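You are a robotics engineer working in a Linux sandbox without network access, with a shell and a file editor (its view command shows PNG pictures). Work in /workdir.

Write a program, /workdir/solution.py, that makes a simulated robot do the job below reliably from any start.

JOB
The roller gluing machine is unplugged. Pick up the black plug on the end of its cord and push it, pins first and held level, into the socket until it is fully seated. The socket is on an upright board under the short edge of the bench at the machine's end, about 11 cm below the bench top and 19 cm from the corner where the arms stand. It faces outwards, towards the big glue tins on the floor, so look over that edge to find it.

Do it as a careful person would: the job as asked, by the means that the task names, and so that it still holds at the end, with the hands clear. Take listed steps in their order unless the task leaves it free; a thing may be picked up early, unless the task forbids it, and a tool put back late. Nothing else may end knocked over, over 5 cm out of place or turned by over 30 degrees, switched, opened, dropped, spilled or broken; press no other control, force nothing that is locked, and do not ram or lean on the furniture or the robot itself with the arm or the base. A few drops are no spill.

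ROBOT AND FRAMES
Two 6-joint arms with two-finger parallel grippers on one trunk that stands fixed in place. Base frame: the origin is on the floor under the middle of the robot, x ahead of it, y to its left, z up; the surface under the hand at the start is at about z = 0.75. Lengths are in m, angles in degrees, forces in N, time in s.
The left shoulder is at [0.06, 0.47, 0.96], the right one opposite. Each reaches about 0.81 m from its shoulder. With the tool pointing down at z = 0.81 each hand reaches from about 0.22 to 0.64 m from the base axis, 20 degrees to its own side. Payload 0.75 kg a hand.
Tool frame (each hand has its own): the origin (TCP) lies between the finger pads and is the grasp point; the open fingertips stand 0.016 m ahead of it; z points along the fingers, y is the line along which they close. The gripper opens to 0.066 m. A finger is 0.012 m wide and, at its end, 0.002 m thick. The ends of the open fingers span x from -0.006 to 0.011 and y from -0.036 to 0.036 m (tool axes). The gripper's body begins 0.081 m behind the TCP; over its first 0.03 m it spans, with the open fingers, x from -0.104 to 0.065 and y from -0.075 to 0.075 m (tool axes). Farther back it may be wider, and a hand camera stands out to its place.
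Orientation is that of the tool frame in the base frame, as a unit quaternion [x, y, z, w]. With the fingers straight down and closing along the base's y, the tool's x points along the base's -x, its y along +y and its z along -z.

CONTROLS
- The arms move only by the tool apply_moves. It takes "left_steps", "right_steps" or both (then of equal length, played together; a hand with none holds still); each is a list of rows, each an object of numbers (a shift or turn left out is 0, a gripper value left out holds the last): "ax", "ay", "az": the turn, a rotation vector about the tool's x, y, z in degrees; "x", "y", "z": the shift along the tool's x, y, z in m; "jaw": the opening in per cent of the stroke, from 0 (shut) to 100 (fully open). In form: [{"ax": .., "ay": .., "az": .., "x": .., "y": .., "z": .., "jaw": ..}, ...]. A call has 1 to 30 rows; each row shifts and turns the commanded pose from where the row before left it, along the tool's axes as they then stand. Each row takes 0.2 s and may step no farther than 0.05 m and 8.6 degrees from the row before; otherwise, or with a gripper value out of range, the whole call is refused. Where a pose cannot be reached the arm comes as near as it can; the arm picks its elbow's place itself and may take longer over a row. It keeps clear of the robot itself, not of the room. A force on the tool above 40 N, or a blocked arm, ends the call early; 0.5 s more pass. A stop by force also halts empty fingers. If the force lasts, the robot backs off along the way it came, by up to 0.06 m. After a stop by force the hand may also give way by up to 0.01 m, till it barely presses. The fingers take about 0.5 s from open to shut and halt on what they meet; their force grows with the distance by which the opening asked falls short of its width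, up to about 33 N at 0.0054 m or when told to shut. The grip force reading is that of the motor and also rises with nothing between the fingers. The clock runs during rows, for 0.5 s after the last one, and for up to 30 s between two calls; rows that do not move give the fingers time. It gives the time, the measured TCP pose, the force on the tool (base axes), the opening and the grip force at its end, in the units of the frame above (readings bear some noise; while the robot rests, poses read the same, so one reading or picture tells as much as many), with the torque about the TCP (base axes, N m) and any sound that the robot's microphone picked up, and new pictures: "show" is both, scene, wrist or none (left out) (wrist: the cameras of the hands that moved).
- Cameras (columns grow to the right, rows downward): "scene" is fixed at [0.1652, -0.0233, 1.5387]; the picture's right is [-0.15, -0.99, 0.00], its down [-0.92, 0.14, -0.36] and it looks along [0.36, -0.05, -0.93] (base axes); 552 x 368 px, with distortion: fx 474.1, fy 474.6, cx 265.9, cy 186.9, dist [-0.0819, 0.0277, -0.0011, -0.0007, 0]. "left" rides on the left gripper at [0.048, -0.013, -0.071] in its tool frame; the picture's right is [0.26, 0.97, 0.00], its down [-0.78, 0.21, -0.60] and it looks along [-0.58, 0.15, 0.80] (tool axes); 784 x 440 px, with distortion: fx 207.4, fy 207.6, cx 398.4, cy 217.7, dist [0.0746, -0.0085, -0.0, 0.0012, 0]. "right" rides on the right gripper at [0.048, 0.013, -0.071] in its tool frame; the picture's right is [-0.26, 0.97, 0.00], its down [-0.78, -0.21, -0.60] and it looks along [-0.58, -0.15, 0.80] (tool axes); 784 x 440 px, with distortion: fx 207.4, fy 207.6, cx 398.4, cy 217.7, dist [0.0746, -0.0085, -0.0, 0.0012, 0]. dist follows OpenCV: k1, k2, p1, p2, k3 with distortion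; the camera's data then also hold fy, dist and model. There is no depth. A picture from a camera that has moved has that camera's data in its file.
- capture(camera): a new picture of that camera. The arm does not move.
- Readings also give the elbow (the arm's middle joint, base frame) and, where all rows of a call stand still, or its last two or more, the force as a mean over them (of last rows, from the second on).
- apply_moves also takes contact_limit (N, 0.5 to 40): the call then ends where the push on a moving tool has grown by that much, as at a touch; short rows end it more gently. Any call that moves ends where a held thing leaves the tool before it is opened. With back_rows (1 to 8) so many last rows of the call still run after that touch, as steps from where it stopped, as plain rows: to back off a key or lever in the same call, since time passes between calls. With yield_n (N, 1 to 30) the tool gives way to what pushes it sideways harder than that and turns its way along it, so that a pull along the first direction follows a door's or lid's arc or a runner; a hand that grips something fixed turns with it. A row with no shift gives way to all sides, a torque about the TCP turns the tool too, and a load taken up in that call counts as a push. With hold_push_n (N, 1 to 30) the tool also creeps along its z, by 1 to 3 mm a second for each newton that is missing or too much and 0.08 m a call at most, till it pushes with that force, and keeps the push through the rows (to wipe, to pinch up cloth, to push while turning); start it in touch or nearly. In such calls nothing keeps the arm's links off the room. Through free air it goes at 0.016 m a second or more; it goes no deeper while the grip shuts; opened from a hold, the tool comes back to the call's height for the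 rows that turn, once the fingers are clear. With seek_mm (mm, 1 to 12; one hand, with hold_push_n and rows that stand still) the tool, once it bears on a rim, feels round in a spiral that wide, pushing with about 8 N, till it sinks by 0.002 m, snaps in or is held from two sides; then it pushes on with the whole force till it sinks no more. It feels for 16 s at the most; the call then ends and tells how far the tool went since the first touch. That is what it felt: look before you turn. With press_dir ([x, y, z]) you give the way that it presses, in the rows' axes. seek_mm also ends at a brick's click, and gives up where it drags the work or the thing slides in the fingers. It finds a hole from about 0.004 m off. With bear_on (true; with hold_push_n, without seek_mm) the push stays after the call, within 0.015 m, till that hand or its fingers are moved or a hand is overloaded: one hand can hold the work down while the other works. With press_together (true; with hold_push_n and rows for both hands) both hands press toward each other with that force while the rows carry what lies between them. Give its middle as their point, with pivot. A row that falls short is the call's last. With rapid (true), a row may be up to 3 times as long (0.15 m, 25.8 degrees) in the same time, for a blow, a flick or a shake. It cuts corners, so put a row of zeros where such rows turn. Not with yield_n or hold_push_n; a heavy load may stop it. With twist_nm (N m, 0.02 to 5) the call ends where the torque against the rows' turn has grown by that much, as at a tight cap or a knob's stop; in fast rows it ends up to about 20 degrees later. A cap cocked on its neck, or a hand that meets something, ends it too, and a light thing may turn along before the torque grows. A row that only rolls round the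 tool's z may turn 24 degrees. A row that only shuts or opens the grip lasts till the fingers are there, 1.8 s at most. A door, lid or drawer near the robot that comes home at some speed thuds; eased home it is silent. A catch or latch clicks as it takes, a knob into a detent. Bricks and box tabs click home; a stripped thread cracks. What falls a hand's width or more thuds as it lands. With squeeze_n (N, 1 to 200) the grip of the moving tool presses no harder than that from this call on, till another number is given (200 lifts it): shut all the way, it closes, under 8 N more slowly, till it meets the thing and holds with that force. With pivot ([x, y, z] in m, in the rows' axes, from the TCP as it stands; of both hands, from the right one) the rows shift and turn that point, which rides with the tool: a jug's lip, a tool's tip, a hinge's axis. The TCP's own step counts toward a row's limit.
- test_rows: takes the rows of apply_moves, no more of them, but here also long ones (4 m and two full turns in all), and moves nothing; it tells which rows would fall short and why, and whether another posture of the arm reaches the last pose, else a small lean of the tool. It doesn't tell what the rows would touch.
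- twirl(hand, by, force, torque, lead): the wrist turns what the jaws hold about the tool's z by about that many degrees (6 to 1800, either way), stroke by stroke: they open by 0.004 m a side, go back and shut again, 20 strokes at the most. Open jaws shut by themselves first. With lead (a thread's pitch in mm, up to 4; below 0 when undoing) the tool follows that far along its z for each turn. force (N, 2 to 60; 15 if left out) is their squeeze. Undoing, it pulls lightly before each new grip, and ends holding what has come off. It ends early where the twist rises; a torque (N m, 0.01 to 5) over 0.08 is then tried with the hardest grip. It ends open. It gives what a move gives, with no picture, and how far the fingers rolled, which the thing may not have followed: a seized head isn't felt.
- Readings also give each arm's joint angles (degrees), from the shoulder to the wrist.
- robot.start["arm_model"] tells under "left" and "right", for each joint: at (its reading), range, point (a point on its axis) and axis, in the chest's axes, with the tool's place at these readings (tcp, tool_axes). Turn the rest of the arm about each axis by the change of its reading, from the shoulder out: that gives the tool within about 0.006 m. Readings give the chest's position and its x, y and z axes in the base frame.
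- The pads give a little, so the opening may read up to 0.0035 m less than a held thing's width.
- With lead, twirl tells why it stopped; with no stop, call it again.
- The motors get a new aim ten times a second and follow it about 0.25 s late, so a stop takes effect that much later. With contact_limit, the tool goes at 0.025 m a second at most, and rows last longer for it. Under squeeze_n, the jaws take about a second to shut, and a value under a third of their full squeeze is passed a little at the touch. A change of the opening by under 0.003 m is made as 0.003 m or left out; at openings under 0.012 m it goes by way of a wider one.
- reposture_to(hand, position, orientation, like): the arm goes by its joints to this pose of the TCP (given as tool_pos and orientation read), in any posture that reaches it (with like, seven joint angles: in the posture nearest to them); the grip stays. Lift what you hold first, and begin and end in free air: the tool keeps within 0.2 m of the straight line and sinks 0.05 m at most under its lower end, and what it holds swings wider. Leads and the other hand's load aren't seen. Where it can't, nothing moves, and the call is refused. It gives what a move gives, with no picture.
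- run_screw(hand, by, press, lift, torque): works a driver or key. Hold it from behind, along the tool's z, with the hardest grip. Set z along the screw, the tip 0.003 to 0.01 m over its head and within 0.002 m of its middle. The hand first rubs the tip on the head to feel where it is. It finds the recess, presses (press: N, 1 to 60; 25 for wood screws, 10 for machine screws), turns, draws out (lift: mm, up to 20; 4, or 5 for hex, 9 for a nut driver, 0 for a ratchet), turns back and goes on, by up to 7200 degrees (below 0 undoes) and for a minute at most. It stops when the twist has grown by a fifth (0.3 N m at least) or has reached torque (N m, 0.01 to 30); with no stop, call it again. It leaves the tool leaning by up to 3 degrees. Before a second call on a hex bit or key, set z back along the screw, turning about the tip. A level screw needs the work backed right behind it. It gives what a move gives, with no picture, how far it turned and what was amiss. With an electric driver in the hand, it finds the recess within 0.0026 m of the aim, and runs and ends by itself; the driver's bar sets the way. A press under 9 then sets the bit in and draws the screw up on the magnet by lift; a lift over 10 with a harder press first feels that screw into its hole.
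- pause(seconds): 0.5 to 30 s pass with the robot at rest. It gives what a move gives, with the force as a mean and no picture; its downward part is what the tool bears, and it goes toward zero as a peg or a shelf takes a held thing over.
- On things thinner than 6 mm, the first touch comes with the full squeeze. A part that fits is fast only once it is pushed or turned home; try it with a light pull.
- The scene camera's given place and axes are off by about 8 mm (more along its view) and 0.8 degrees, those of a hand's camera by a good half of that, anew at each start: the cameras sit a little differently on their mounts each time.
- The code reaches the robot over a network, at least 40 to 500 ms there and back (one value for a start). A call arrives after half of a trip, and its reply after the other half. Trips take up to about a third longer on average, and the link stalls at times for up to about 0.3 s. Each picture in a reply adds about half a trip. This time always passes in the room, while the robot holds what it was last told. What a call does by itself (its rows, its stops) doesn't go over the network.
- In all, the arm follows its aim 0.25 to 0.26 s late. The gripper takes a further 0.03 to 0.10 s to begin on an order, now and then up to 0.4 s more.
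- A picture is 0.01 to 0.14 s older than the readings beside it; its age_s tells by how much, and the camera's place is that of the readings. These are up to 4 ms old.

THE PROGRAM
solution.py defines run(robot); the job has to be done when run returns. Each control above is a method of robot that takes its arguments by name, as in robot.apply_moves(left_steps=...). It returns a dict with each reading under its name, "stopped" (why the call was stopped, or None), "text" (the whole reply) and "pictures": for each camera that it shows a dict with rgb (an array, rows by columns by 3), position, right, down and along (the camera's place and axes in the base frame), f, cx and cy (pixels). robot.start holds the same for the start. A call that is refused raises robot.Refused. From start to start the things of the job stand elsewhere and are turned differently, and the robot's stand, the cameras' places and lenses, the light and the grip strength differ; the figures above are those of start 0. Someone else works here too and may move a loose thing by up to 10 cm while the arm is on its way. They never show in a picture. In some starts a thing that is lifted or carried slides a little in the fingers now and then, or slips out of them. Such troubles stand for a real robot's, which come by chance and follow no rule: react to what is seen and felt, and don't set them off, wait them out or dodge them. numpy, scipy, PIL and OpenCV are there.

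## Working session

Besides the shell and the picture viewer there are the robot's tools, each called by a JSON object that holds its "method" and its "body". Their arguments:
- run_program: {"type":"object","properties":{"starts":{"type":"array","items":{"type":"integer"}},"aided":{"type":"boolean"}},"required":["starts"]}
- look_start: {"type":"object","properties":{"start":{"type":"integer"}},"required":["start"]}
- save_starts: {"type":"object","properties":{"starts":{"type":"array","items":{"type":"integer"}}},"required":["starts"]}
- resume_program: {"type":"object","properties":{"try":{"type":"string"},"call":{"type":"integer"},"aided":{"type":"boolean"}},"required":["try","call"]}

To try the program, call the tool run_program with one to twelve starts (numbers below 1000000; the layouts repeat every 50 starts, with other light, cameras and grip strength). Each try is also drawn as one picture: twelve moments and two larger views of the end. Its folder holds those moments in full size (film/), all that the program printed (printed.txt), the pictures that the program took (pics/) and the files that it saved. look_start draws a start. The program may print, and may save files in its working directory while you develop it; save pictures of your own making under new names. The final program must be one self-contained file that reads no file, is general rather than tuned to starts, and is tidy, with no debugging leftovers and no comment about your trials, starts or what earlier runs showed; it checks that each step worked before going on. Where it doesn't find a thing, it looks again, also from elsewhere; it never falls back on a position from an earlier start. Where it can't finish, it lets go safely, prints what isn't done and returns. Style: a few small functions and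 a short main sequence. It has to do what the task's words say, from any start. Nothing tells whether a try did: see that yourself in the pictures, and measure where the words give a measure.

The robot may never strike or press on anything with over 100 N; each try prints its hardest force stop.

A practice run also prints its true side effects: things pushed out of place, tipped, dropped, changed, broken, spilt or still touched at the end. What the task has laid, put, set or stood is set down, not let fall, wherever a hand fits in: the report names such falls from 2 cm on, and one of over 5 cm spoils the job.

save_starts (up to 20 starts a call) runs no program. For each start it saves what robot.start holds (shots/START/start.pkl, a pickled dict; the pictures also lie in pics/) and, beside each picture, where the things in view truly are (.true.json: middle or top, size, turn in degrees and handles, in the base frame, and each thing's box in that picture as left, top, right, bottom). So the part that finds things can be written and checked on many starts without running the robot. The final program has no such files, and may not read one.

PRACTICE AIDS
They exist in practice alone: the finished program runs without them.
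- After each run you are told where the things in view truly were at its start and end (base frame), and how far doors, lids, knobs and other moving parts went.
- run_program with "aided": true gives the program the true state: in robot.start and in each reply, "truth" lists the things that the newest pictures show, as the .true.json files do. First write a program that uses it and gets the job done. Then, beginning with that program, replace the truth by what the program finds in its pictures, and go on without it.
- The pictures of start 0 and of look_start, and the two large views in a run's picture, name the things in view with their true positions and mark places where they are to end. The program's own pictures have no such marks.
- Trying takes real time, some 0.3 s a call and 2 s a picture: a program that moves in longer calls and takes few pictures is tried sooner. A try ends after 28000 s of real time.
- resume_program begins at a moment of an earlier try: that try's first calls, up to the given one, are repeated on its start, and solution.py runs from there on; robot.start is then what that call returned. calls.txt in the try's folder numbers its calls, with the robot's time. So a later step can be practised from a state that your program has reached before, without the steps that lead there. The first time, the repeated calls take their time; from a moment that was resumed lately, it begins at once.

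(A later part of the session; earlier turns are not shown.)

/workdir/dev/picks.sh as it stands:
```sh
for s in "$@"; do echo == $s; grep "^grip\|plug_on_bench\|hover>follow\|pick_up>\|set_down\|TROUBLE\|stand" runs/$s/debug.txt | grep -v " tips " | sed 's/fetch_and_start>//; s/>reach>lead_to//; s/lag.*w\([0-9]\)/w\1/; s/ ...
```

View /tmp/a.png

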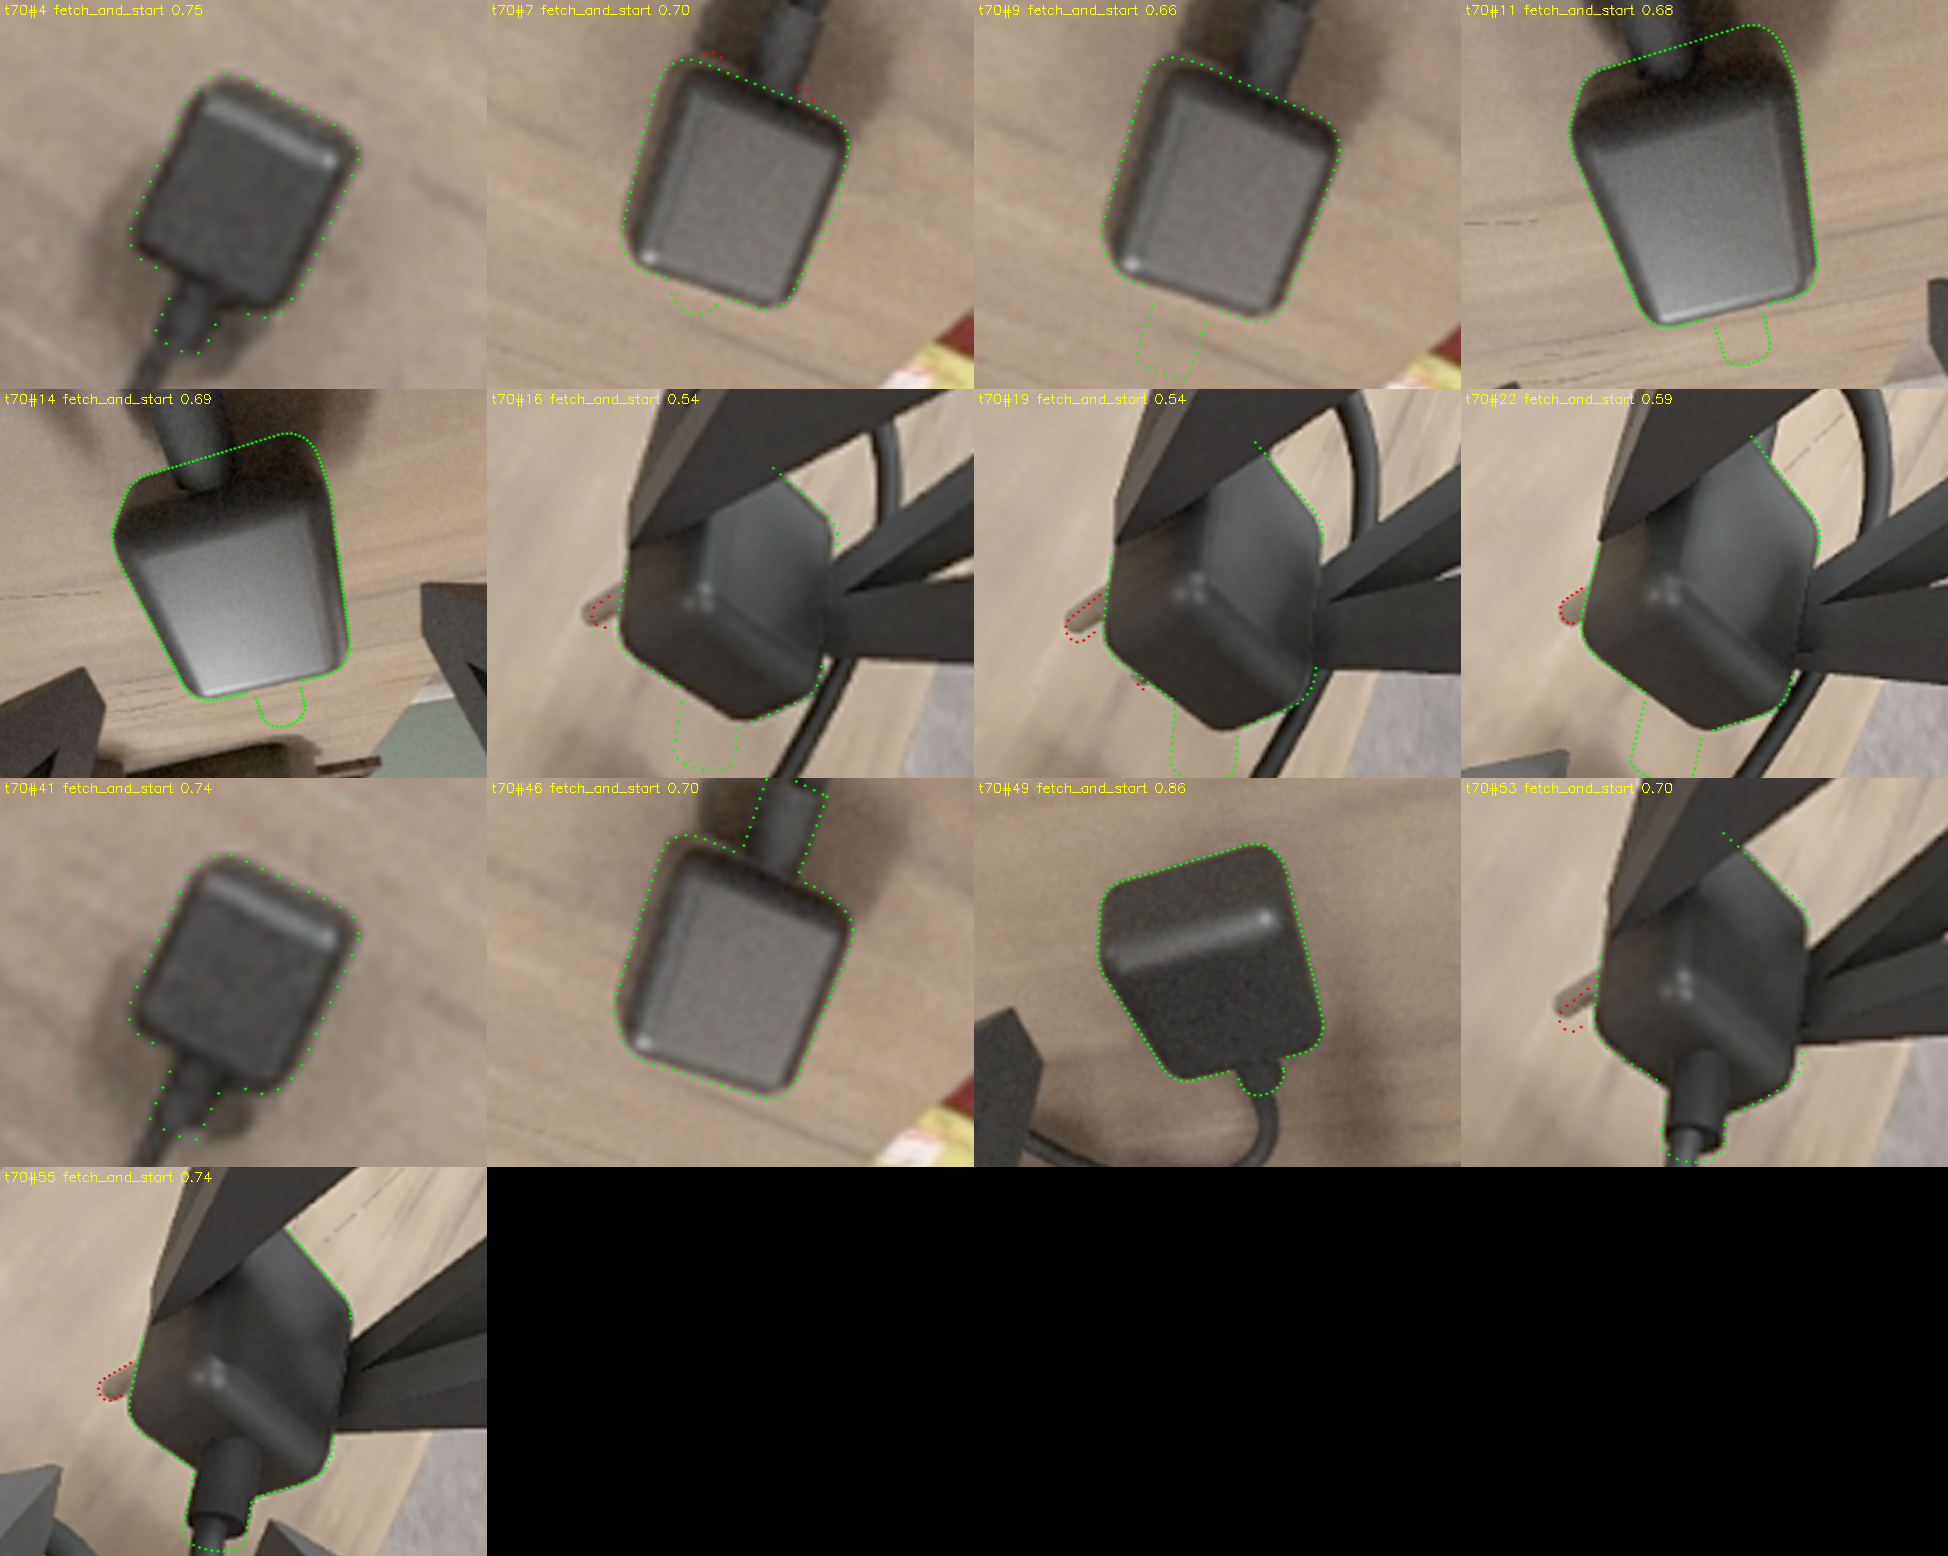

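```bash
cd /workdir && sed -n 120,330p runs/053_start70/debug.txt | sed 's/fetch_and_start>//; s/>reach>lead_to//; s/{.*//; s/  */ /g' | cut -c1-190 | grep -v " tips 0\.\|find_socket"
```

```text
 c74 fetch>take_boot>go left p[335.5 -42.9 806.4] q[53.5 40.3 96.1 94.5 24.9 91.6] lag[ 0.8 0.9 0.5 0.9 0.7 -1.1] w30.2 F[3.2 1.5 5.3] 
c75 t205 #56 fetch>take_boot>plug_on_offer plug 0.75 at [344.7 -84.8 802. ] [-158.9 -2.7 8.3] d [ 0.4 0.5 0.1 -0.3 0.1 -0.2] (0.2s) 
 boot [-0.7 -5. -1.6 0.3 0.1 -0.7]
 c76 fetch>take_boot>go left p[334.9 -43.7 807.2] q[53.5 40.3 96. 94. 25. 91.8] lag[ 0.9 0.9 -0.5 0.3 0.6 -0.3] w30.5 F[-5.8 13.8 6.1] 
 c77 fetch>take_boot>go left p[336. -44.6 807. ] q[53.6 40.4 95.7 94.3 24.7 91.6] lag[ 0.8 0.8 -0.3 0. 0.3 -0.1] w30.5 F[-1.2 10.7 6.2] 
 c78 fetch>take_boot>go left p[334.4 -43.7 806.8] q[53.7 40.2 95.9 93.3 24.5 92.7] lag[ 0.7 -1.2 0.5 1. 0.8 -1.2] w30.5 F[10.3 -8.7 -8.7] 
 c79 fetch>take_boot>go left p[334.3 -43.6 806.8] q[53.7 40.2 96. 93.4 24.5 92.6] lag[ 0.7 -1.2 0.4 0.9 0.8 -1.1] w30.5 F[ 9.4 -7.8 -8.7] 
 c80 fetch>take_boot>go left p[334.3 -43.6 806.8] q[53.7 40.2 96. 93.4 24.5 92.6] lag[ 0.7 -1.2 0.4 0.9 0.8 -1.1] w30.5 F[ 9.4 -7.5 -8.9] 
c81 t212 #57 fetch>take_boot>plug_on_offer plug 0.76 at [344.9 -84.7 802.6] [-159.1 -2.7 8.6] d [-0.3 -0. 0.6 0.1 0.2 -0.2] (0.2s) 
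 boot [-1.1 -3.6 -0.9 0.5 -0.2 -0.8]
 c82 fetch>take_boot>go left p[334.8 -44.3 807.7] q[53.7 40.2 95.9 93.4 24.6 92.3] lag[ 0.7 -1.2 -0.5 0.4 0.9 -0.6] w30.5 F[ 0.7 4.4 -6.5] 
 c83 fetch>take_boot>go left p[334.8 -44.3 807.7] q[53.7 40.2 95.8 93.3 24.6 92.3] lag[ 0.7 -1.2 -0.4 0.5 0.8 -0.6] w30.5 F[ 0.9 4.3 -6. ] 
 c84 fetch>take_boot>go left p[334.8 -44.3 807.7] q[53.7 40.2 95.8 93.3 24.6 92.3] lag[ 0.7 -1.2 -0.4 0.5 0.8 -0.6] w30.5 F[ 1.2 4.2 -6.1] 
 c85 fetch>take_boot>go left p[334.8 -44.3 807.8] q[53.6 40.2 95.8 93.1 24.8 92.5] lag[ 0.7 -1.3 -0.4 0.7 0.6 -0.9] w30.5 F[ 1.1 4.3 -5.9] 
 c86 fetch>take_boot>go left p[334.4 -43.8 807. ] q[53.7 40.2 96. 93.8 24.6 91.8] lag[ 0.7 -1.2 0.3 -0. 0.8 -0.2] w30.5 F[ 9.2 -7. -7.4] 
c87 t219 #58 fetch>take_boot>plug_on_offer plug 0.76 at [344.8 -84.7 802.5] [-159.6 -3.1 8.2] d [ 0.1 -0. -0.1 -0.3 -0.3 -0.6] (0.4s) 
 boot [-1.6 -3.4 -0.7 0.8 0.3 -0.4]
 c88 fetch>take_boot>go left p[334.8 -45.2 809. ] q[53.6 40.2 95.2 91.1 25.2 94.2] lag[ 0.6 -1.3 -0.3 0.9 0.8 -0.8] w30.5 F[-0.7 5.5 -5.8] 
 c89 fetch>take_boot>go left p[334.6 -45.1 808.8] q[53.6 40.2 95.4 91.9 25. 93.3] lag[ 0.5 -1.3 0.4 0. 1. 0.1] w30.5 F[ 9.6 -9.2 -7.6] 
 c90 fetch>take_boot>go left p[332.6 -44.4 806.2] q[53.6 40.5 95.5 91.7 25.6 93.5] lag[ 0.6 0.8 0.3 0.2 0.5 -0.1] w30.5 F[2.4 1.8 4.9] 
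 c91 fetch>take_boot>go left p[334.3 -44.4 807.4] q[53.6 40.3 95.4 91.2 25.1 94.1] lag[ 0.6 -1.3 -0.3 0.8 0.6 -0.7] w30.5 F[ 1.8 2.3 -6.2] 
 c92 fetch>take_boot>go left p[334.5 -44.6 807.7] q[53.6 40.3 95.4 91.6 25.2 93.6] lag[ 0.6 -1.3 -0.4 0.3 0.8 -0.2] w30.5 F[ 3.3 0. -7.9] 
c93 t227 #59 fetch>take_boot>plug_on_offer plug 0.75 at [345.1 -85.1 802.4] [-159. -2.4 8. ] d [-0.2 0.5 -0.1 0.6 -0.3 0.7] (0.2s) 
 boot [ 0.1 -2.9 -1.3 0.4 -0.9 0.4]
 c94 fetch>take_boot>take>grip left p[333. -45.5 808.9] q[53.6 40.2 95.3 90.9 25.5 93.9] lag[ 0.5 -1.2 -0.2 1. 0.5 -0.6] w10.8 F[ 0.8 3. -1.4] 
 c95 fetch>grip right p[357.6 -93. 823.1] q[ 44.6 30.2 96.2 24.2 46.3 -75.9] lag[-0. 0.4 0.2 -0.1 -0.2 0.2] w66.0 F[-0.1 0.7 2.8] 
 c96 fetch>go right p[ 363.7 -112.2 879.7] q[ 42.3 22.9 96.2 22. 53.4 -74.4] lag[-0.2 -1.6 -0.4 0. 0.4 -0.2] w66.0 F[-1. 0.5 -9.7] 
 c97 fetch right p[ 328. -449.8 1004.7] q[ 3.6 -17.1 118.6 1.1 76.8 3.3] lag[ 0.2 -0.5 -0.1 -1.1 0.4 0.7] w66.0 F[13.8 1.2 2.7] 
c98 t237 #60 fetch>check_hold>follow plug 0.86 at [345.9 -85.3 801.3] [-155.6 -3.6 11.3] d [-5.3 0. -3. -2. 3. 3.8] (0.1s) 
 held [ 0.2 1.3 -1.4 -1.1 2.5 4.1]
 c99 start_pins left p[335.6 -56.4 863.7] q[54.1 34.7 95.4 90.5 25.3 94.3] lag[ 0. -1.8 -0.3 0.8 0.7 -0.7] w10.6 F[ 1.5 -1.6 -7.6] 
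 c100 start_pins left p[413.7 75.2 875.1] q[ 46.8 21.6 110.9 63.8 4.1 -75.8] lag[-0.4 -1.5 0.3 5. 0.1 -6.1] w9.6 F[ 10.9 -10.3 -9.3] 
c101 t246 #61 start_pins>check_hold>follow plug 0.68 at [419.1 71.5 831.7] [-76. -85.2 -53.8] d [-3.3 1.8 2. 3.8 21.5 0.2] (0.1s) 
 held [-3. 2.9 1.1 2. 24.2 3.9]
TROUBLE the plug sits askew in the left hand
 c102 clear_hands>set_down left p[336.5 -56.3 867.2] q[54. 34.3 95.3 89.6 25.3 94.8] lag[ 0. 0.8 -0.4 1.3 0.7 -0.8] w9.6 F[-8.8 12.3 2.8] 
 c103 clear_hands>set_down>go left p[331.6 -46. 784.4] q[53.7 43.6 94.4 95.1 25.8 89. ] lag[-0.3 0.9 -0.4 0.2 0.4 -0.1] w9.6 F[-4.9 6.7 5.6] 
 c104 clear_hands>grip left p[332.5 -45.4 783.4] q[53.5 43.8 94.4 95.1 26. 89. ] lag[-0.1 0.7 -0.3 0.2 0.2 -0. ] w29.8 F[-7.4 8.4 6.6] 
 c105 clear_hands>go left p[331.1 -8.1 816.5] q[ 50.6 35.4 103.1 93. 28.1 89.3] lag[-0.3 -1.4 0.5 0.2 0.6 -0.7] w29.8 F[ 8.7 -12.3 -9. ] 
 c106 clear_hands left p[341.9 -21.4 932.1] q[ 50.6 23.3 103.3 93.2 28.1 89.4] lag[-0.3 -1.3 0.3 -0.2 0.5 -0.1] w29.8 F[ 10. -12.2 -4.6] 
 c107 clear_hands left p[ 326.7 448.8 1005.9] q[ 3.7 -17.1 118.4 1.2 77.4 4.1] lag[ 0.1 -0.3 0. -1.2 0.1 -0.1] w29.8 F[11.7 -1.3 2. ] 
 c108 clear_hands>grip right p[ 327.4 -450.6 1004.7] q[ 3.5 -17.1 118.7 1. 77. 3.3] lag[ 0.3 -0.5 -0.1 -1. 0.3 0.7] w66.0 F[13.5 2.2 1.4] 
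 c109 clear_hands>go right p[ 323.5 -451.5 1054. ] q[ 2.7 -20.5 112.1 1.8 84.6 2.8] lag[ 0.6 -0.7 -0.9 -0.8 0.3 0.6] w66.0 F[ 2.5 1.5 -8.8] 
 c110 clear_hands right p[ 296.1 -451.8 1109.5] q[ 2.2 -33. 112. 2.6 84.9 2.1] lag[ 1.1 -0.3 -0.8 -0.8 -0. 0.7] w66.0 F[ 1.3 -0.4 -9. ] 
 c111 clear_hands right p[ 331.7 -449.9 1004.7] q[ 3.7 -16.4 118. 0.8 76.8 3.4] lag[ 0.6 1.1 0.3 -0.8 -0.4 0.6] w66.0 F[ 1.3 -1.4 6.6] 
c114 t278 #66 find_plug>plug_on_bench plug 0.62 at [363.5 -68.7 779.2] [-102.2 23.1 48.1] d [ 5.4 -2. 4.2 55.9 14.3 -84.8] (0.3s) 
c114 t278 #67 find_plug>plug_on_bench plug 0.41 at [551.9 31.3 774.7] [-88.3 2.9 -65.2] d [ -0.2 -4.1 -0.3 -47.9 -53.4 -79.4] (0.3s) 
 c115 find_plug>go right p[ 312.1 -120.1 891.5] q[ 56. 10.5 112.8 -6.1 37.2 15.3] lag[ 0.3 1. -0.5 -0.1 -0.6 -0.1] w66.0 F[ -7.4 -10.7 2.3] 
c116 t284 #69 find_plug>plug_on_bench plug 0.69 at [373.4 -93.4 773.3] [-110. 23.3 32.6] d [ 9.3 1.2 -1.7 44.9 -0.2 -98.6] (6.0s) 
c116 t284 #70 find_plug>plug_on_bench plug 0.40 at [ 462.8 -232.1 792.7] [-64.3 -26. 31. ] d [-13.3 6.5 17.7 -5.6 41.9 -68.6] (2.6s) 
c116 t284 #71 find_plug>plug_on_bench plug 0.67 at [376.5 -92.1 769.2] [-107.6 19.8 43.1] d [25.5 12.3 4.3 1.3 -7. -5.8] (0.2s) 
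DIRECT None
grip lean 45 side -25 flip 1 [ 38.1 45. 81.2 33.1 62.3 -152.3] [ 33.7 37.2 94.9 56.8 61.3 -99.4] True
 c117 fetch>pick_up right p[399.6 -77.6 880. ] q[ 38.4 33.5 81. 33. 62.7 -151.9] lag[-0.1 0.5 -0.2 0.1 -0.1 -0.4] w66.0 F[-15.3 -11.8 -0.1] 
 c118 fetch>pick_up>hover>go right p[380.6 -93. 830.4] q[ 38.2 39.3 80.7 32.1 67.1 -149.1] lag[-0.1 0.9 -0.4 -0.4 0.4 0.3] w66.0 F[-6. -4.6 3.4] 
c119 t302 #73 fetch>pick_up>plug_on_bench plug 0.81 at [372.5 -80.2 784.2] [-109.5 24.3 35.8] d [ -4. 11.9 15. 48.1 1.3 -96.4] (6.0s) 
c119 t302 #74 fetch>pick_up>plug_on_bench plug 0.81 at [372.5 -80.2 784.2] [-109.6 24.1 36.2] d [-18.8 -1.9 5.2 4.5 -7.7 1.3] (0.3s) 
 c120 fetch>pick_up>hover>go right p[374. -81.8 813.4] q[ 42. 41.4 78.5 25.6 65.6 -136.9] lag[ 0.2 0.8 -0.6 -0.5 -0.5 0.2] w66.0 F[-13.2 -11.8 3.2] 
c121 t312 #76 fetch>pick_up>follow plug 0.82 at [373.2 -81.7 783.7] [-110.1 24.7 35.9] d [ 1.5 0.8 -0.1 0.8 -0.5 0. ] (0.1s) 
 c122 fetch>pick_up>go right p[377.3 -82.6 794.5] q[ 42. 43.2 78.7 25. 63. -136.7] lag[ 0.2 0.8 0.6 -0.2 -0.6 0.1] w66.0 F[3.5 3. 4.6] 
 c123 fetch>pick_up>go right p[376.6 -83.9 791.8] q[ 42. 43.3 79. 24.9 62.7 -136.7] lag[ 0.2 0.6 0.4 -0.1 -0.3 0.1] w66.0 F[4.3 1.7 4.4] 
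 c124 fetch>pick_up>take>grip right p[376.7 -83.9 791.6] q[ 42.1 43.3 79.1 24.8 62.6 -136.7] lag[ 0.1 0.7 0.4 -0.1 -0.2 0. ] w41.3 F[5.2 3.4 5.7] 
 c125 fetch>pick_up>go right p[374.6 -85.5 820.7] q[ 42.1 40.6 78. 23.8 67.2 -134.5] lag[ 0.1 -2. -0.3 0.1 0.1 0. ] w41.3 F[-1. -0.6 -9.8] 
 c126 fetch>pick_up>carry_low right p[364.6 -86. 822.2] q[ 39.5 39.3 83.2 34.5 65.3 -123. ] lag[-0.2 -2. 0.9 0.3 -0.5 0.2] w41.3 F[15.7 14.3 -8.1] 
 c127 fetch>pick_up>carry_low right p[357.8 -90.1 823.4] q[ 36.6 38.1 89.3 45.5 63.2 -111.1] lag[-0.2 -1.9 0.5 0.3 -0.4 -0. ] w41.3 F[14.6 12.2 -8.5] 
 c128 fetch>pick_up>carry_low right p[359.3 -94.3 825.6] q[ 33.7 37.2 95.1 56.8 61.2 -99.7] lag[-0.2 -1.8 0.4 0.1 -0.3 0.3] w41.0 F[15. 10.7 -8.2] 
 c129 fetch>take_boot>go left p[348.2 17. 866.4] q[ 44.9 29.1 104.5 84.3 36.1 91.8] lag[ 0.1 -1.4 0.3 -0.1 -0.1 -0.1] w65.8 F[11. -9.8 -7. ] 
c130 t326 #78 fetch>take_boot>plug_on_offer plug 0.80 at [344.5 -87.6 798.9] [-163.4 -1.6 10.8] d [ 13.3 -2.5 -18.2 -1.9 2.3 1.1] (3.5s) 
 c131 fetch>take_boot>go left p[333.5 -12.2 830.9] q[ 50.4 34.3 102.3 90.9 29. 87.3] lag[ 0. 0.9 -0.7 -0.3 0.1 0.2] w65.8 F[-6.9 10.9 5.8] 
c132 t333 #79 fetch>take_boot>plug_on_offer plug 0.79 at [342.2 -89. 800.3] [-163.2 -1.3 11.2] d [2.3 0.6 1.9 0.2 0.4 0.3] (0.4s) 
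 c133 fetch>take_boot>go left p[330.6 -33.2 817.5] q[52.5 37.9 98.3 92.1 27.4 87.7] lag[ 0. 1. -0.5 1. -0. -1.3] w29.8 F[-7.3 11. 6.4] 
c134 t336 #80 fetch>take_boot>plug_on_offer plug 0.77 at [341.7 -89.6 800.7] [-162.8 -0.8 12.1] d [0.6 0.5 0.6 0.4 0.8 0.5] (0.3s) 
 c135 fetch>take_boot>go left p[330.4 -49.2 804.2] q[54.1 41.1 95.3 95.1 25.4 85.2] lag[-0. 1. -0.7 0.2 0.3 -0.3] w29.8 F[-6.4 10.6 6.8] 
 c136 fetch>take_boot>go left p[331. -50.6 803.9] q[54.1 41.4 94.8 94.4 25.4 85.6] lag[-0. 0.8 -0.2 0.9 0.6 -0.8] w29.8 F[-6. 9.3 5.7] 
 c137 fetch>take_boot>go left p[329.6 -50.6 804.5] q[54.1 41.3 94.9 94.3 25.9 85.7] lag[-0.2 -1.2 0.5 1. 0.4 -0.9] w29.8 F[ 5.4 -10.6 -8.3] 
 c138 fetch>take_boot>go left p[328.7 -48.6 801.7] q[54.1 41.4 95.3 95. 25.9 85.3] lag[-0.1 -1.4 0.2 0.3 -0. -0.4] w29.8 F[ 6.2 -6.8 -8.9] 
 c139 fetch>take_boot>go left p[329.9 -49.2 802.9] q[54.1 41.3 95.1 94.7 25.7 85.7] lag[-0.1 -1.5 -0.4 0.7 -0. -0.9] w29.8 F[-0.8 1.4 -8.8] 
c140 t344 #81 fetch>take_boot>plug_on_offer plug 0.76 at [341. -89.8 801.2] [-162.3 0.1 12.6] d [ 0.6 -0.1 0.6 0.7 0.6 0.7] (0.3s) 
 boot [-2.1 -1.2 0.4 -0.5 -1.5 -0.7]
 c141 fetch>take_boot>take>grip left p[329.7 -49.8 803.5] q[54.1 41.3 95.1 94.9 25.6 84.9] lag[-0.2 -1.5 -0.4 0.4 0. -0. ] w10.3 F[-1.3 2.1 -3. ] 
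 c142 fetch>grip right p[360.5 -94.6 827. ] q[ 33.6 37. 95.2 56.9 61. -99.2] lag[-0.1 -1.6 0.2 -0.1 -0.1 -0.2] w66.0 F[12.4 7.2 -8.5] 
 c143 fetch>go right p[ 383.3 -131.9 869.7] q[ 27.9 31.8 94.9 53.1 67.5 -97.4] lag[-0.1 -1.6 -0.5 -0.6 0.3 0.3] w66.0 F[ 0.9 1.5 -8.8] 
 c144 fetch right p[ 329.3 -449.5 1005.6] q[ 3.5 -16.9 118.3 1.2 76.9 3.1] lag[ 0.3 -0.7 0.2 -1.2 0.4 0.9] w66.0 F[13.3 2.6 1.6] 
c145 t354 #82 fetch>check_hold>follow plug 0.87 at [344.4 -88.7 798.8] [-160.6 -1.9 17. ] d [-2.2 -0.3 -3.3 -2.5 3.7 1.5] (0.1s) 
 held [-4. 0.7 -0.7 -1.3 4.6 2.3]
 c146 start_pins left p[338.1 -58.4 859.9] q[54.1 35.6 95.1 93.3 25.2 86.3] lag[-0.1 -1.8 -0.4 1.2 0.5 -1. ] w10.3 F[-0.6 -0.2 -9.7] 
 c147 start_pins left p[422.4 75.6 876. ] q[ 46.3 22.3 108.9 37.2 4.9 -47.5] lag[-0.3 -1.4 0.1 2.3 0. -3.2] w9.6 F[ 9.5 -9.7 -9.1] 
c148 t364 #83 start_pins>check_hold>follow plug 0.76 at [427.1 71.6 833.8] [-117.5 -83.8 -103.5] d [ 0.9 0.7 0.7 -0.4 13.3 -0.8] (0.2s) 
 held [-2.7 1.6 0.5 -2. 18. 1.3]
 c149 start_pins>go left p[412.8 101.4 702.9] q[ 49.2 45.2 107.6 39.1 -11.8 -36.6] lag[-0.2 1.1 -0.7 -2.4 -0.4 2. ] w9.6 F[-6.6 7.4 8.6] 
 pads 0.8 [-0.3 0.1 -0.1 -0.2 -0.6 0.7]
c150 t368 #84 start_pins>sight>plug_in_fingers plug 0.82 at [413.4 102. 659.5] [ -0.4 -86.7 1.1] d [-0.2 -0.1 -0.6 -0.3 0.6 -0.2] (0.2s) 
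c150 t368 #85 start_pins>sight>follow socket 0.83 at [425. 1.4 642.1] [-82.7 -86.9 -81.3] d [ 9.5 -24.5 -9. -1.7 -0.1 -2.2] (0.6s) 
 tips [-13.3 -16. 69.5 2.5 0.3 3.5] 
 c151 start_pins>go left p[421.3 69.6 696.3] q[ 51.5 49.4 101.4 43.7 -14. -39.2] lag[ 0.2 1. -1. -1.3 -0.6 1.3] w9.6 F[-6. 9.2 7.9] 
 pads 0.81 [-0.1 -0.2 0.1 1.9 -0.1 0.1]
c152 t372 #86 start_pins>sight>plug_in_fingers plug 0.82 at [423. 67.8 654. ] [-36.5 -87.5 -35.3] d [-1. -0. 0.7 1.1 0.1 0.9] (0.2s) 
c152 t372 #87 start_pins>sight>follow socket 0.81 at [425.4 2.1 641.9] [-75.4 -86.8 -74.2] d [ 0.4 0.2 0.7 0.4 -0.2 0. ] (0.3s) 
 tips [ -3.1 -10.6 34.7 1.2 0.1 2.2] 
 c153 start_pins>go left p[422.8 53.1 687.1] q[ 53.1 52.5 97.8 46.3 -16. -40.5] lag[ 0.4 1. -0.8 -0.6 -0.7 0.7] w9.6 F[-4.9 9.8 8.1] 
 pads 0.83 [-0. 0. -0. 0.3 0. -0. ]
c154 t375 #88 start_pins>sight>plug_in_fingers plug 0.83 at [426. 51.9 644.2] [-58.8 -86.6 -58.2] d [-0.1 0. 0. 0.4 -0. -0.1] (0.2s) 
c154 t375 #89 start_pins>sight>follow socket 0.79 at [424.8 2.4 642.3] [-75.2 -86.7 -74. ] d [-0.6 -0.5 0.3 0. -0. -0.1] (0.3s) 
 tips [ 0.6 -0.8 18.6 0.7 -0.5 0.5] 
 c155 start_pins>line_up>go left p[424.6 47.1 682.8] q[ 51.9 53.3 96.3 35.7 -12.8 -36. ] lag[-0.2 0.8 -0.6 -2.5 0.2 1.5] w9.6 F[-7.7 9.1 9.3] 
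 pads 0.83 [-0. -0. 0. -0.2 -0. -0.1]
c156 t378 #90 start_pins>line_up>sight>plug_in_fingers plug 0.83 at [427.5 46.6 640.1] [-53.4 -85.9 -46.4] d [-0.1 0. -0.1 -0.1 -0.1 -0.6] (0.2s) 
 track 0.78 [-0.8 -0.1 -1.2 -0.1 0. 0.1]
 tips [-0.6 3.9 14.6 1.7 5.9 0.5] 
 c157 start_pins>line_up>go left p[426.7 43.2 685.5] q[ 51.7 53.4 95.8 32. -12.8 -33. ] lag[-0. 0.8 -0.5 -1.6 -0.6 1.3] w9.6 F[-7.7 8.3 9.3] 
 pads 0.83 [-0. -0. -0. -0. 0.1 0.2]
c158 t380 #91 start_pins>line_up>sight>plug_in_fingers plug 0.85 at [429.9 42. 643.2] [-68.1 -86. -60.6] d [-0.1 -0.1 0. 0.1 0.1 -0.7] (0.2s) 
 track 0.76 [-0.2 -0.5 -0.8 -0.1 0. 0.1]
 tips [ 1.9 0.9 10.9 0.9 6.4 -0. ] 
 c159 start_pins>line_up>go left p[424.9 40.8 683.6] q[ 51.9 53.7 95.3 32.3 -12.3 -32.7] lag[ 0.2 0.8 -0.5 -3.4 -0.1 2.8] w9.6 F[-8.3 9. 8.6] 
 pads 0.83 [-0. 0. -0. 0. 0. 0.]
c160 t383 #92 start_pins>line_up>sight>plug_in_fingers plug 0.84 at [427.5 39.3 641. ] [-63.1 -86.8 -55.5] d [-0.1 -0. -0. 0.1 -0. -0.3] (0.2s) 
 track 0.76 [-0. -0.1 0.2 -0.1 0. 0. ]
 tips [-0.6 2.9 8. 0.8 6.5 0.5] 
 c161 start_pins>line_up>go left p[426.1 38. 685.4] q[ 52.1 53.7 94.8 33.3 -12.1 -33.9] lag[ 0.3 0.7 -0.3 -2.2 -0.9 2. ] w9.6 F[-7.9 10. 7.4] 
 pads 0.83 [-0. -0. -0. -0. -0. 0.1]
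c162 t386 #93 start_pins>line_up>sight>plug_in_fingers plug 0.84 at [428.9 36.2 642.9] [-69.6 -86.6 -61.7] d [-0.1 -0. -0. -0.1 0.1 -0.2] (0.2s) 
 track 0.75 [ 0.3 0.1 0.1 0. 0.1 -0.1]
 tips [0.5 1. 4.8 0.7 6.6 0.1] 
 c163 start_pins>line_up>go left p[424.6 36.8 684.5] q[ 52.3 53.9 94.7 33. -12.2 -33.5] lag[ 0.3 0.6 -0.6 -0.4 -0. 0.1] w9.6 F[-7.4 11.1 7.2] 
 pads 0.82 [ 0. -0. 0. -0.1 0. 0.1]
c164 t388 #94 start_pins>line_up>sight>plug_in_fingers plug 0.83 at [427.3 35.7 642.1] [-69.1 -86.7 -61.2] d [-0.1 -0. 0.1 -0.2 0.1 -0.4] (0.1s) 
 track 0.72 [0.1 0.2 0.2 0. 0.1 0. ]
 tips [-1.2 1.6 3.9 0.7 6.6 0.3] 
 c165 start_pins>line_up>go left p[425.1 35. 685.5] q[ 52.4 53.9 94.3 35.6 -11.9 -36.1] lag[ 0.2 0.6 -0.5 -2.1 -0.3 1.7] w9.6 F[-6.3 9.7 8.6] 
 pads 0.82 [-0. -0.1 0.1 -0.2 0. 0.1]
c166 t391 #95 start_pins>line_up>sight>plug_in_fingers plug 0.83 at [427.9 33.9 643.2] [-76.1 -86.3 -68. ] d [-0.2 -0.1 0.1 -0.4 0.2 -0.8] (0.2s) 
 track 0.72 [ 0.3 0. -0.3 0.1 0. -0. ]
 tips [-0.8 0.5 2.4 0.6 6.7 0. ] 
 c167 start_pins>line_up>go left p[425.6 33.8 684.9] q[ 52.5 54.1 93.8 36.9 -11.7 -37.2] lag[ 0.3 0.9 -0.8 -1.5 0.1 1. ] w9.8 F[-9.1 13.7 11.1] 
 pads 0.81 [ 0.1 -0.1 0. 0.1 0.3 0.5]
c168 t393 #96 start_pins>line_up>sight>plug_in_fingers plug 0.82 at [428.4 33. 642.5] [-71.6 -86.1 -63.3] d [-0.1 -0. 0.3 0.1 0.5 -0.8] (0.2s) 
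 track 0.7 [ 0.3 0.4 0.7 0.1 0. -0. ]
 tips [-0.8 0.9 0.9 0.7 6.9 0.1] 
 c169 start_pins>line_up>go left p[425.9 33.7 685.1] q[ 52.4 54.1 93.8 36.3 -11.6 -36.6] lag[ 0.4 1. -0.9 0.4 0.2 -0.6] w9.8 F[-8.4 13.3 10.1] 
 pads 0.82 [ 0. -0.1 -0. 0.1 0.1 0.6]
c170 t396 #97 start_pins>line_up>sight>plug_in_fingers plug 0.82 at [428.5 33.2 642.7] [-68.5 -86.4 -59.6] d [-0.2 -0.1 0.2 -0.1 0.6 -0.6] (0.2s) 
 track 0.7 [-0. 0. 0. 0.1 0. 0. ]
 tips [-0.9 0.8 1. 0.7 7.4 0.2] 
 c171 start_pins>line_up>go left p[426.5 33.5 685.1] q[ 52.4 54.1 93.6 37. -11.5 -37. ] lag[ 0.4 1. -0.9 -0.4 0.1 0.1] w9.8 F[-9.1 12.9 12.5] 
 pads 0.82 [-0. -0. -0. 0.2 -0.1 0.6]
c172 t399 #98 start_pins>line_up>sight>plug_in_fingers plug 0.82 at [429.1 32.8 642.8] [-65. -86.6 -55.5] d [-0.3 -0.1 0.1 -0.1 0.8 -0.1] (0.2s) 
 track 0.7 [ 0.1 -0.2 -0.3 0. 0. 0. ]
 tips [-0.7 0.9 1. 0.8 7.9 0.3] 
 c173 start_pins>line_up>go left p[427.1 33.2 685.3] q[ 52.4 54.2 93.4 37.8 -11.4 -38. ] lag[ 0.5 1.1 -0.8 -1.2 -0. 0.9] w9.8 F[-10.9 15.8 14.7] 
 pads 0.82 [-0. -0.1 0. 0.6 -0.1 0.6]
c174 t401 #99 start_pins>line_up>sight>plug_in_fingers plug 0.82 at [429.4 32.9 642.8] [-53.8 -86.6 -43.6] d [-0.5 -0.1 0.2 0.1 0.8 0.2] (0.2s) 
 track 0.7 [-0.1 0.3 -0. 0.1 0. 0. ]
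 tips [-0.6 0.8 1.3 1.2 8.6 0.8] 
 c175 start_pins>slide_in>urge>press left p[428.5 33.3 686.4] q[ 52.5 54.2 93.5 38.2 -12.2 -39.3] lag[ 0.8 0.8 -0.7 -1.2 -0.5 1.7] w9.6 F[-4.5 13.7 11.6] 
 force 3
 pads 0.81 [-0. -0.1 0. 0. -0.1 0.9]
c176 t404 #100 start_pins>slide_in>urge>sight>plug_in_fingers plug 0.82 at [431.4 33.3 644. ] [-58. -85.7 -46.5] d [-0.3 -0.1 0.1 -0.2 1.1 -0.2] (0.2s) 
 track 0.71 [-0.2 -0. 0.1 0. -0. 0. ]
 tips [ 0.9 0.1 1.7 1.5 9.9 -0.1] 
 c177 start_pins>slide_in>urge>press left p[428.2 33.1 686. ] q[ 52.4 54.2 93.5 37.3 -12. -38.3] lag[ 1.1 0.6 -0.8 0.5 0.1 -0.3] w9.6 F[-4.2 13.3 8.4] 
 force 5
 pads 0.81 [ 0. -0.1 0. 0. 0.1 0.6]
c178 t407 #101 start_pins>slide_in>urge>sight>plug_in_fingers plug 0.82 at [430.9 33. 643.5] [-57.5 -85.9 -45.5] d [-0.1 -0. 0.1 -0.1 0.7 -0.4] (0.2s) 
 track 0.69 [-0.1 -0.3 0. 0. 0. 0. ]
 tips [ 0.2 0.7 1.5 1.4 10.6 0. ] 
 c179 start_pins>slide_in>urge>press left p[428.1 33.8 684.8] q[ 52.5 54.3 93.2 41.1 -11.4 -41.8] lag[ 1.3 0.4 -0.7 -4.2 -0.5 4.1] w9.6 F[-6.5 19.5 11.2] 
 force 7
 pads 0.83 [-0. -0. -0. 0.1 -0. 0.1]
c180 t410 #102 start_pins>slide_in>urge>sight>plug_in_fingers plug 0.83 at [430.4 34.1 642.3] [-45.7 -86. -34. ] d [-0.1 -0.1 0.1 -0.1 0.2 -0.2] (0.2s) 
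 track 0.73 [ 0.4 0.5 0.4 0. 0. -0. ]
 tips [-0.6 1.6 2.1 1.8 10.3 0.6] 
 c181 start_pins>go left p[422.6 46.8 684.4] q[ 53.6 53.4 96.5 47.4 -16.2 -39.8] lag[-0.1 -1.6 0.3 -1.4 -0.5 1.6] w9.6 F[ 8.2 -9.9 -14.2] 
 c182 start_pins>go left p[422.2 92.6 727.3] q[ 51.3 43.5 108.3 45.3 -19.1 -37.4] lag[-0.4 -1.5 0.3 -1.6 -0.5 1.3] w9.6 F[ 7.4 -9.9 -12.6] 
 pads 0.69 [-0. 0.1 -0. 0.1 -0.2 0.1]
c183 t415 #103 start_pins>sight>plug_in_fingers plug 0.70 at [425.2 92.1 684.8] [-57.3 -87. -55.9] d [-0.1 -0.1 -0.1 -0.1 0.3 0.6] (0.2s) 
c183 t415 #104 start_pins>sight>follow socket 0.87 at [425.9 2. 642.1] [-77.3 -86.8 -76. ] d [ 1.1 -0.1 0.5 -0.4 -0.2 -0.1] (0.5s) 
 tips [ -0.4 -40.9 59.6 0.9 0. 0.1] 
 c184 start_pins>go left p[421.5 66.1 698.4] q[ 53.5 50.2 101.8 46.5 -20.2 -36.9] lag[ 0. 1. -1. 0.5 -0.1 -0.5] w9.6 F[-6. 9.2 7.6] 
 pads 0.81 [ 0.1 -0. -0. 0.2 0.1 0.2]
c185 t419 #105 start_pins>sight>plug_in_fingers plug 0.82 at [424.9 64.9 655.6] [-68.6 -87.2 -67.1] d [-0. -0.1 0.2 0.1 0.3 0.6] (0.2s) 
c185 t419 #106 start_pins>sight>follow socket 0.83 at [424.8 1.8 642.4] [-74.7 -86.9 -73.7] d [-1. -0.4 -0.3 0.1 -0.3 0.1] (0.3s) 
 tips [ -0.6 -12.1 32.2 0.2 0.4 -0.1] 
 c186 start_pins>go left p[421.1 51.4 687.1] q[ 54.8 53.1 97.7 52.2 -19.8 -40.9] lag[ 0.1 0.9 -0.8 -0.4 0.2 0.2] w9.8 F[-6.5 10.7 7.9] 
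 pads 0.77 [ 0. -0. -0. 0.1 0. -0.1]
c187 t422 #107 start_pins>sight>plug_in_fingers plug 0.78 at [424.1 50.2 644.6] [-71. -87.1 -70.3] d [-0.1 -0.1 0.1 0. -0. -0. ] (0.2s) 
c187 t422 #108 start_pins>sight>follow socket 0.80 at [424.7 3.2 642.6] [-73.2 -86.8 -72.3] d [-0.2 -0.1 1.4 0.1 -0.1 -0.1] (0.3s) 
 tips [-1. -1.2 16. 0. -0.2 0.4] 
 c188 start_pins>line_up>go left p[427.7 45.2 685.2] q[ 52. 53.5 96.1 35. -14. -35. ] lag[-0.2 0.8 -0.7 -1.4 0.2 0.7] w9.6 F[-9.3 8.2 9. ] 
 pads 0.82 [ 0. 0. 0. -0.1 0. -0.1]
c189 t425 #109 start_pins>line_up>sight>plug_in_fingers plug 0.82 at [430.6 45. 642.4] [-48.9 -86. -38.1] d [ 0.1 0.1 -0. 0. -0.2 -0.1] (0.1s) 
 track 0.78 [-0.8 -0.2 -2. -0.2 0.1 0. ]
 tips [ 0.6 2.1 13.4 1.8 10. 0.3] 
 c190 start_pins>line_up>go left p[427.1 42.3 685.1] q[ 51.8 53.7 95.9 30.1 -14. -30.2] lag[-0.1 0.8 -0.7 -1.6 -0.5 1. ] w9.6 F[-7.5 9. 9. ] 
 pads 0.82 [-0. -0. -0.1 -0. 0. 0. ]
c191 t428 #110 start_pins>line_up>sight>plug_in_fingers plug 0.83 at [430. 41.2 642.8] [-62. -86.6 -50.7] d [-0.1 -0.1 0.1 0. 0.2 -0.3] (0.2s) 
 track 0.78 [-0.4 -0.3 -0.9 -0.1 0. 0.1]
 tips [ 0.4 1.5 10.4 0.9 10.2 0.4] 
 c192 start_pins>line_up>go left p[426.7 39.8 685.4] q[ 51.9 53.8 95.8 28.1 -14.2 -28. ] lag[ 0.2 0.8 -0.8 -1. -0.3 0.3] w9.6 F[-6.3 9.3 9. ] 
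 pads 0.83 [-0. -0. 0. -0. 0. 0.]
c193 t430 #111 start_pins>line_up>sight>plug_in_fingers plug 0.82 at [429.3 38.5 642.9] [-71.6 -86.7 -60.3] d [-0. 0. -0. -0. 0. -0.5] (0.2s) 
 track 0.77 [-0.1 -0. -0.5 -0.1 0. 0. ]
```

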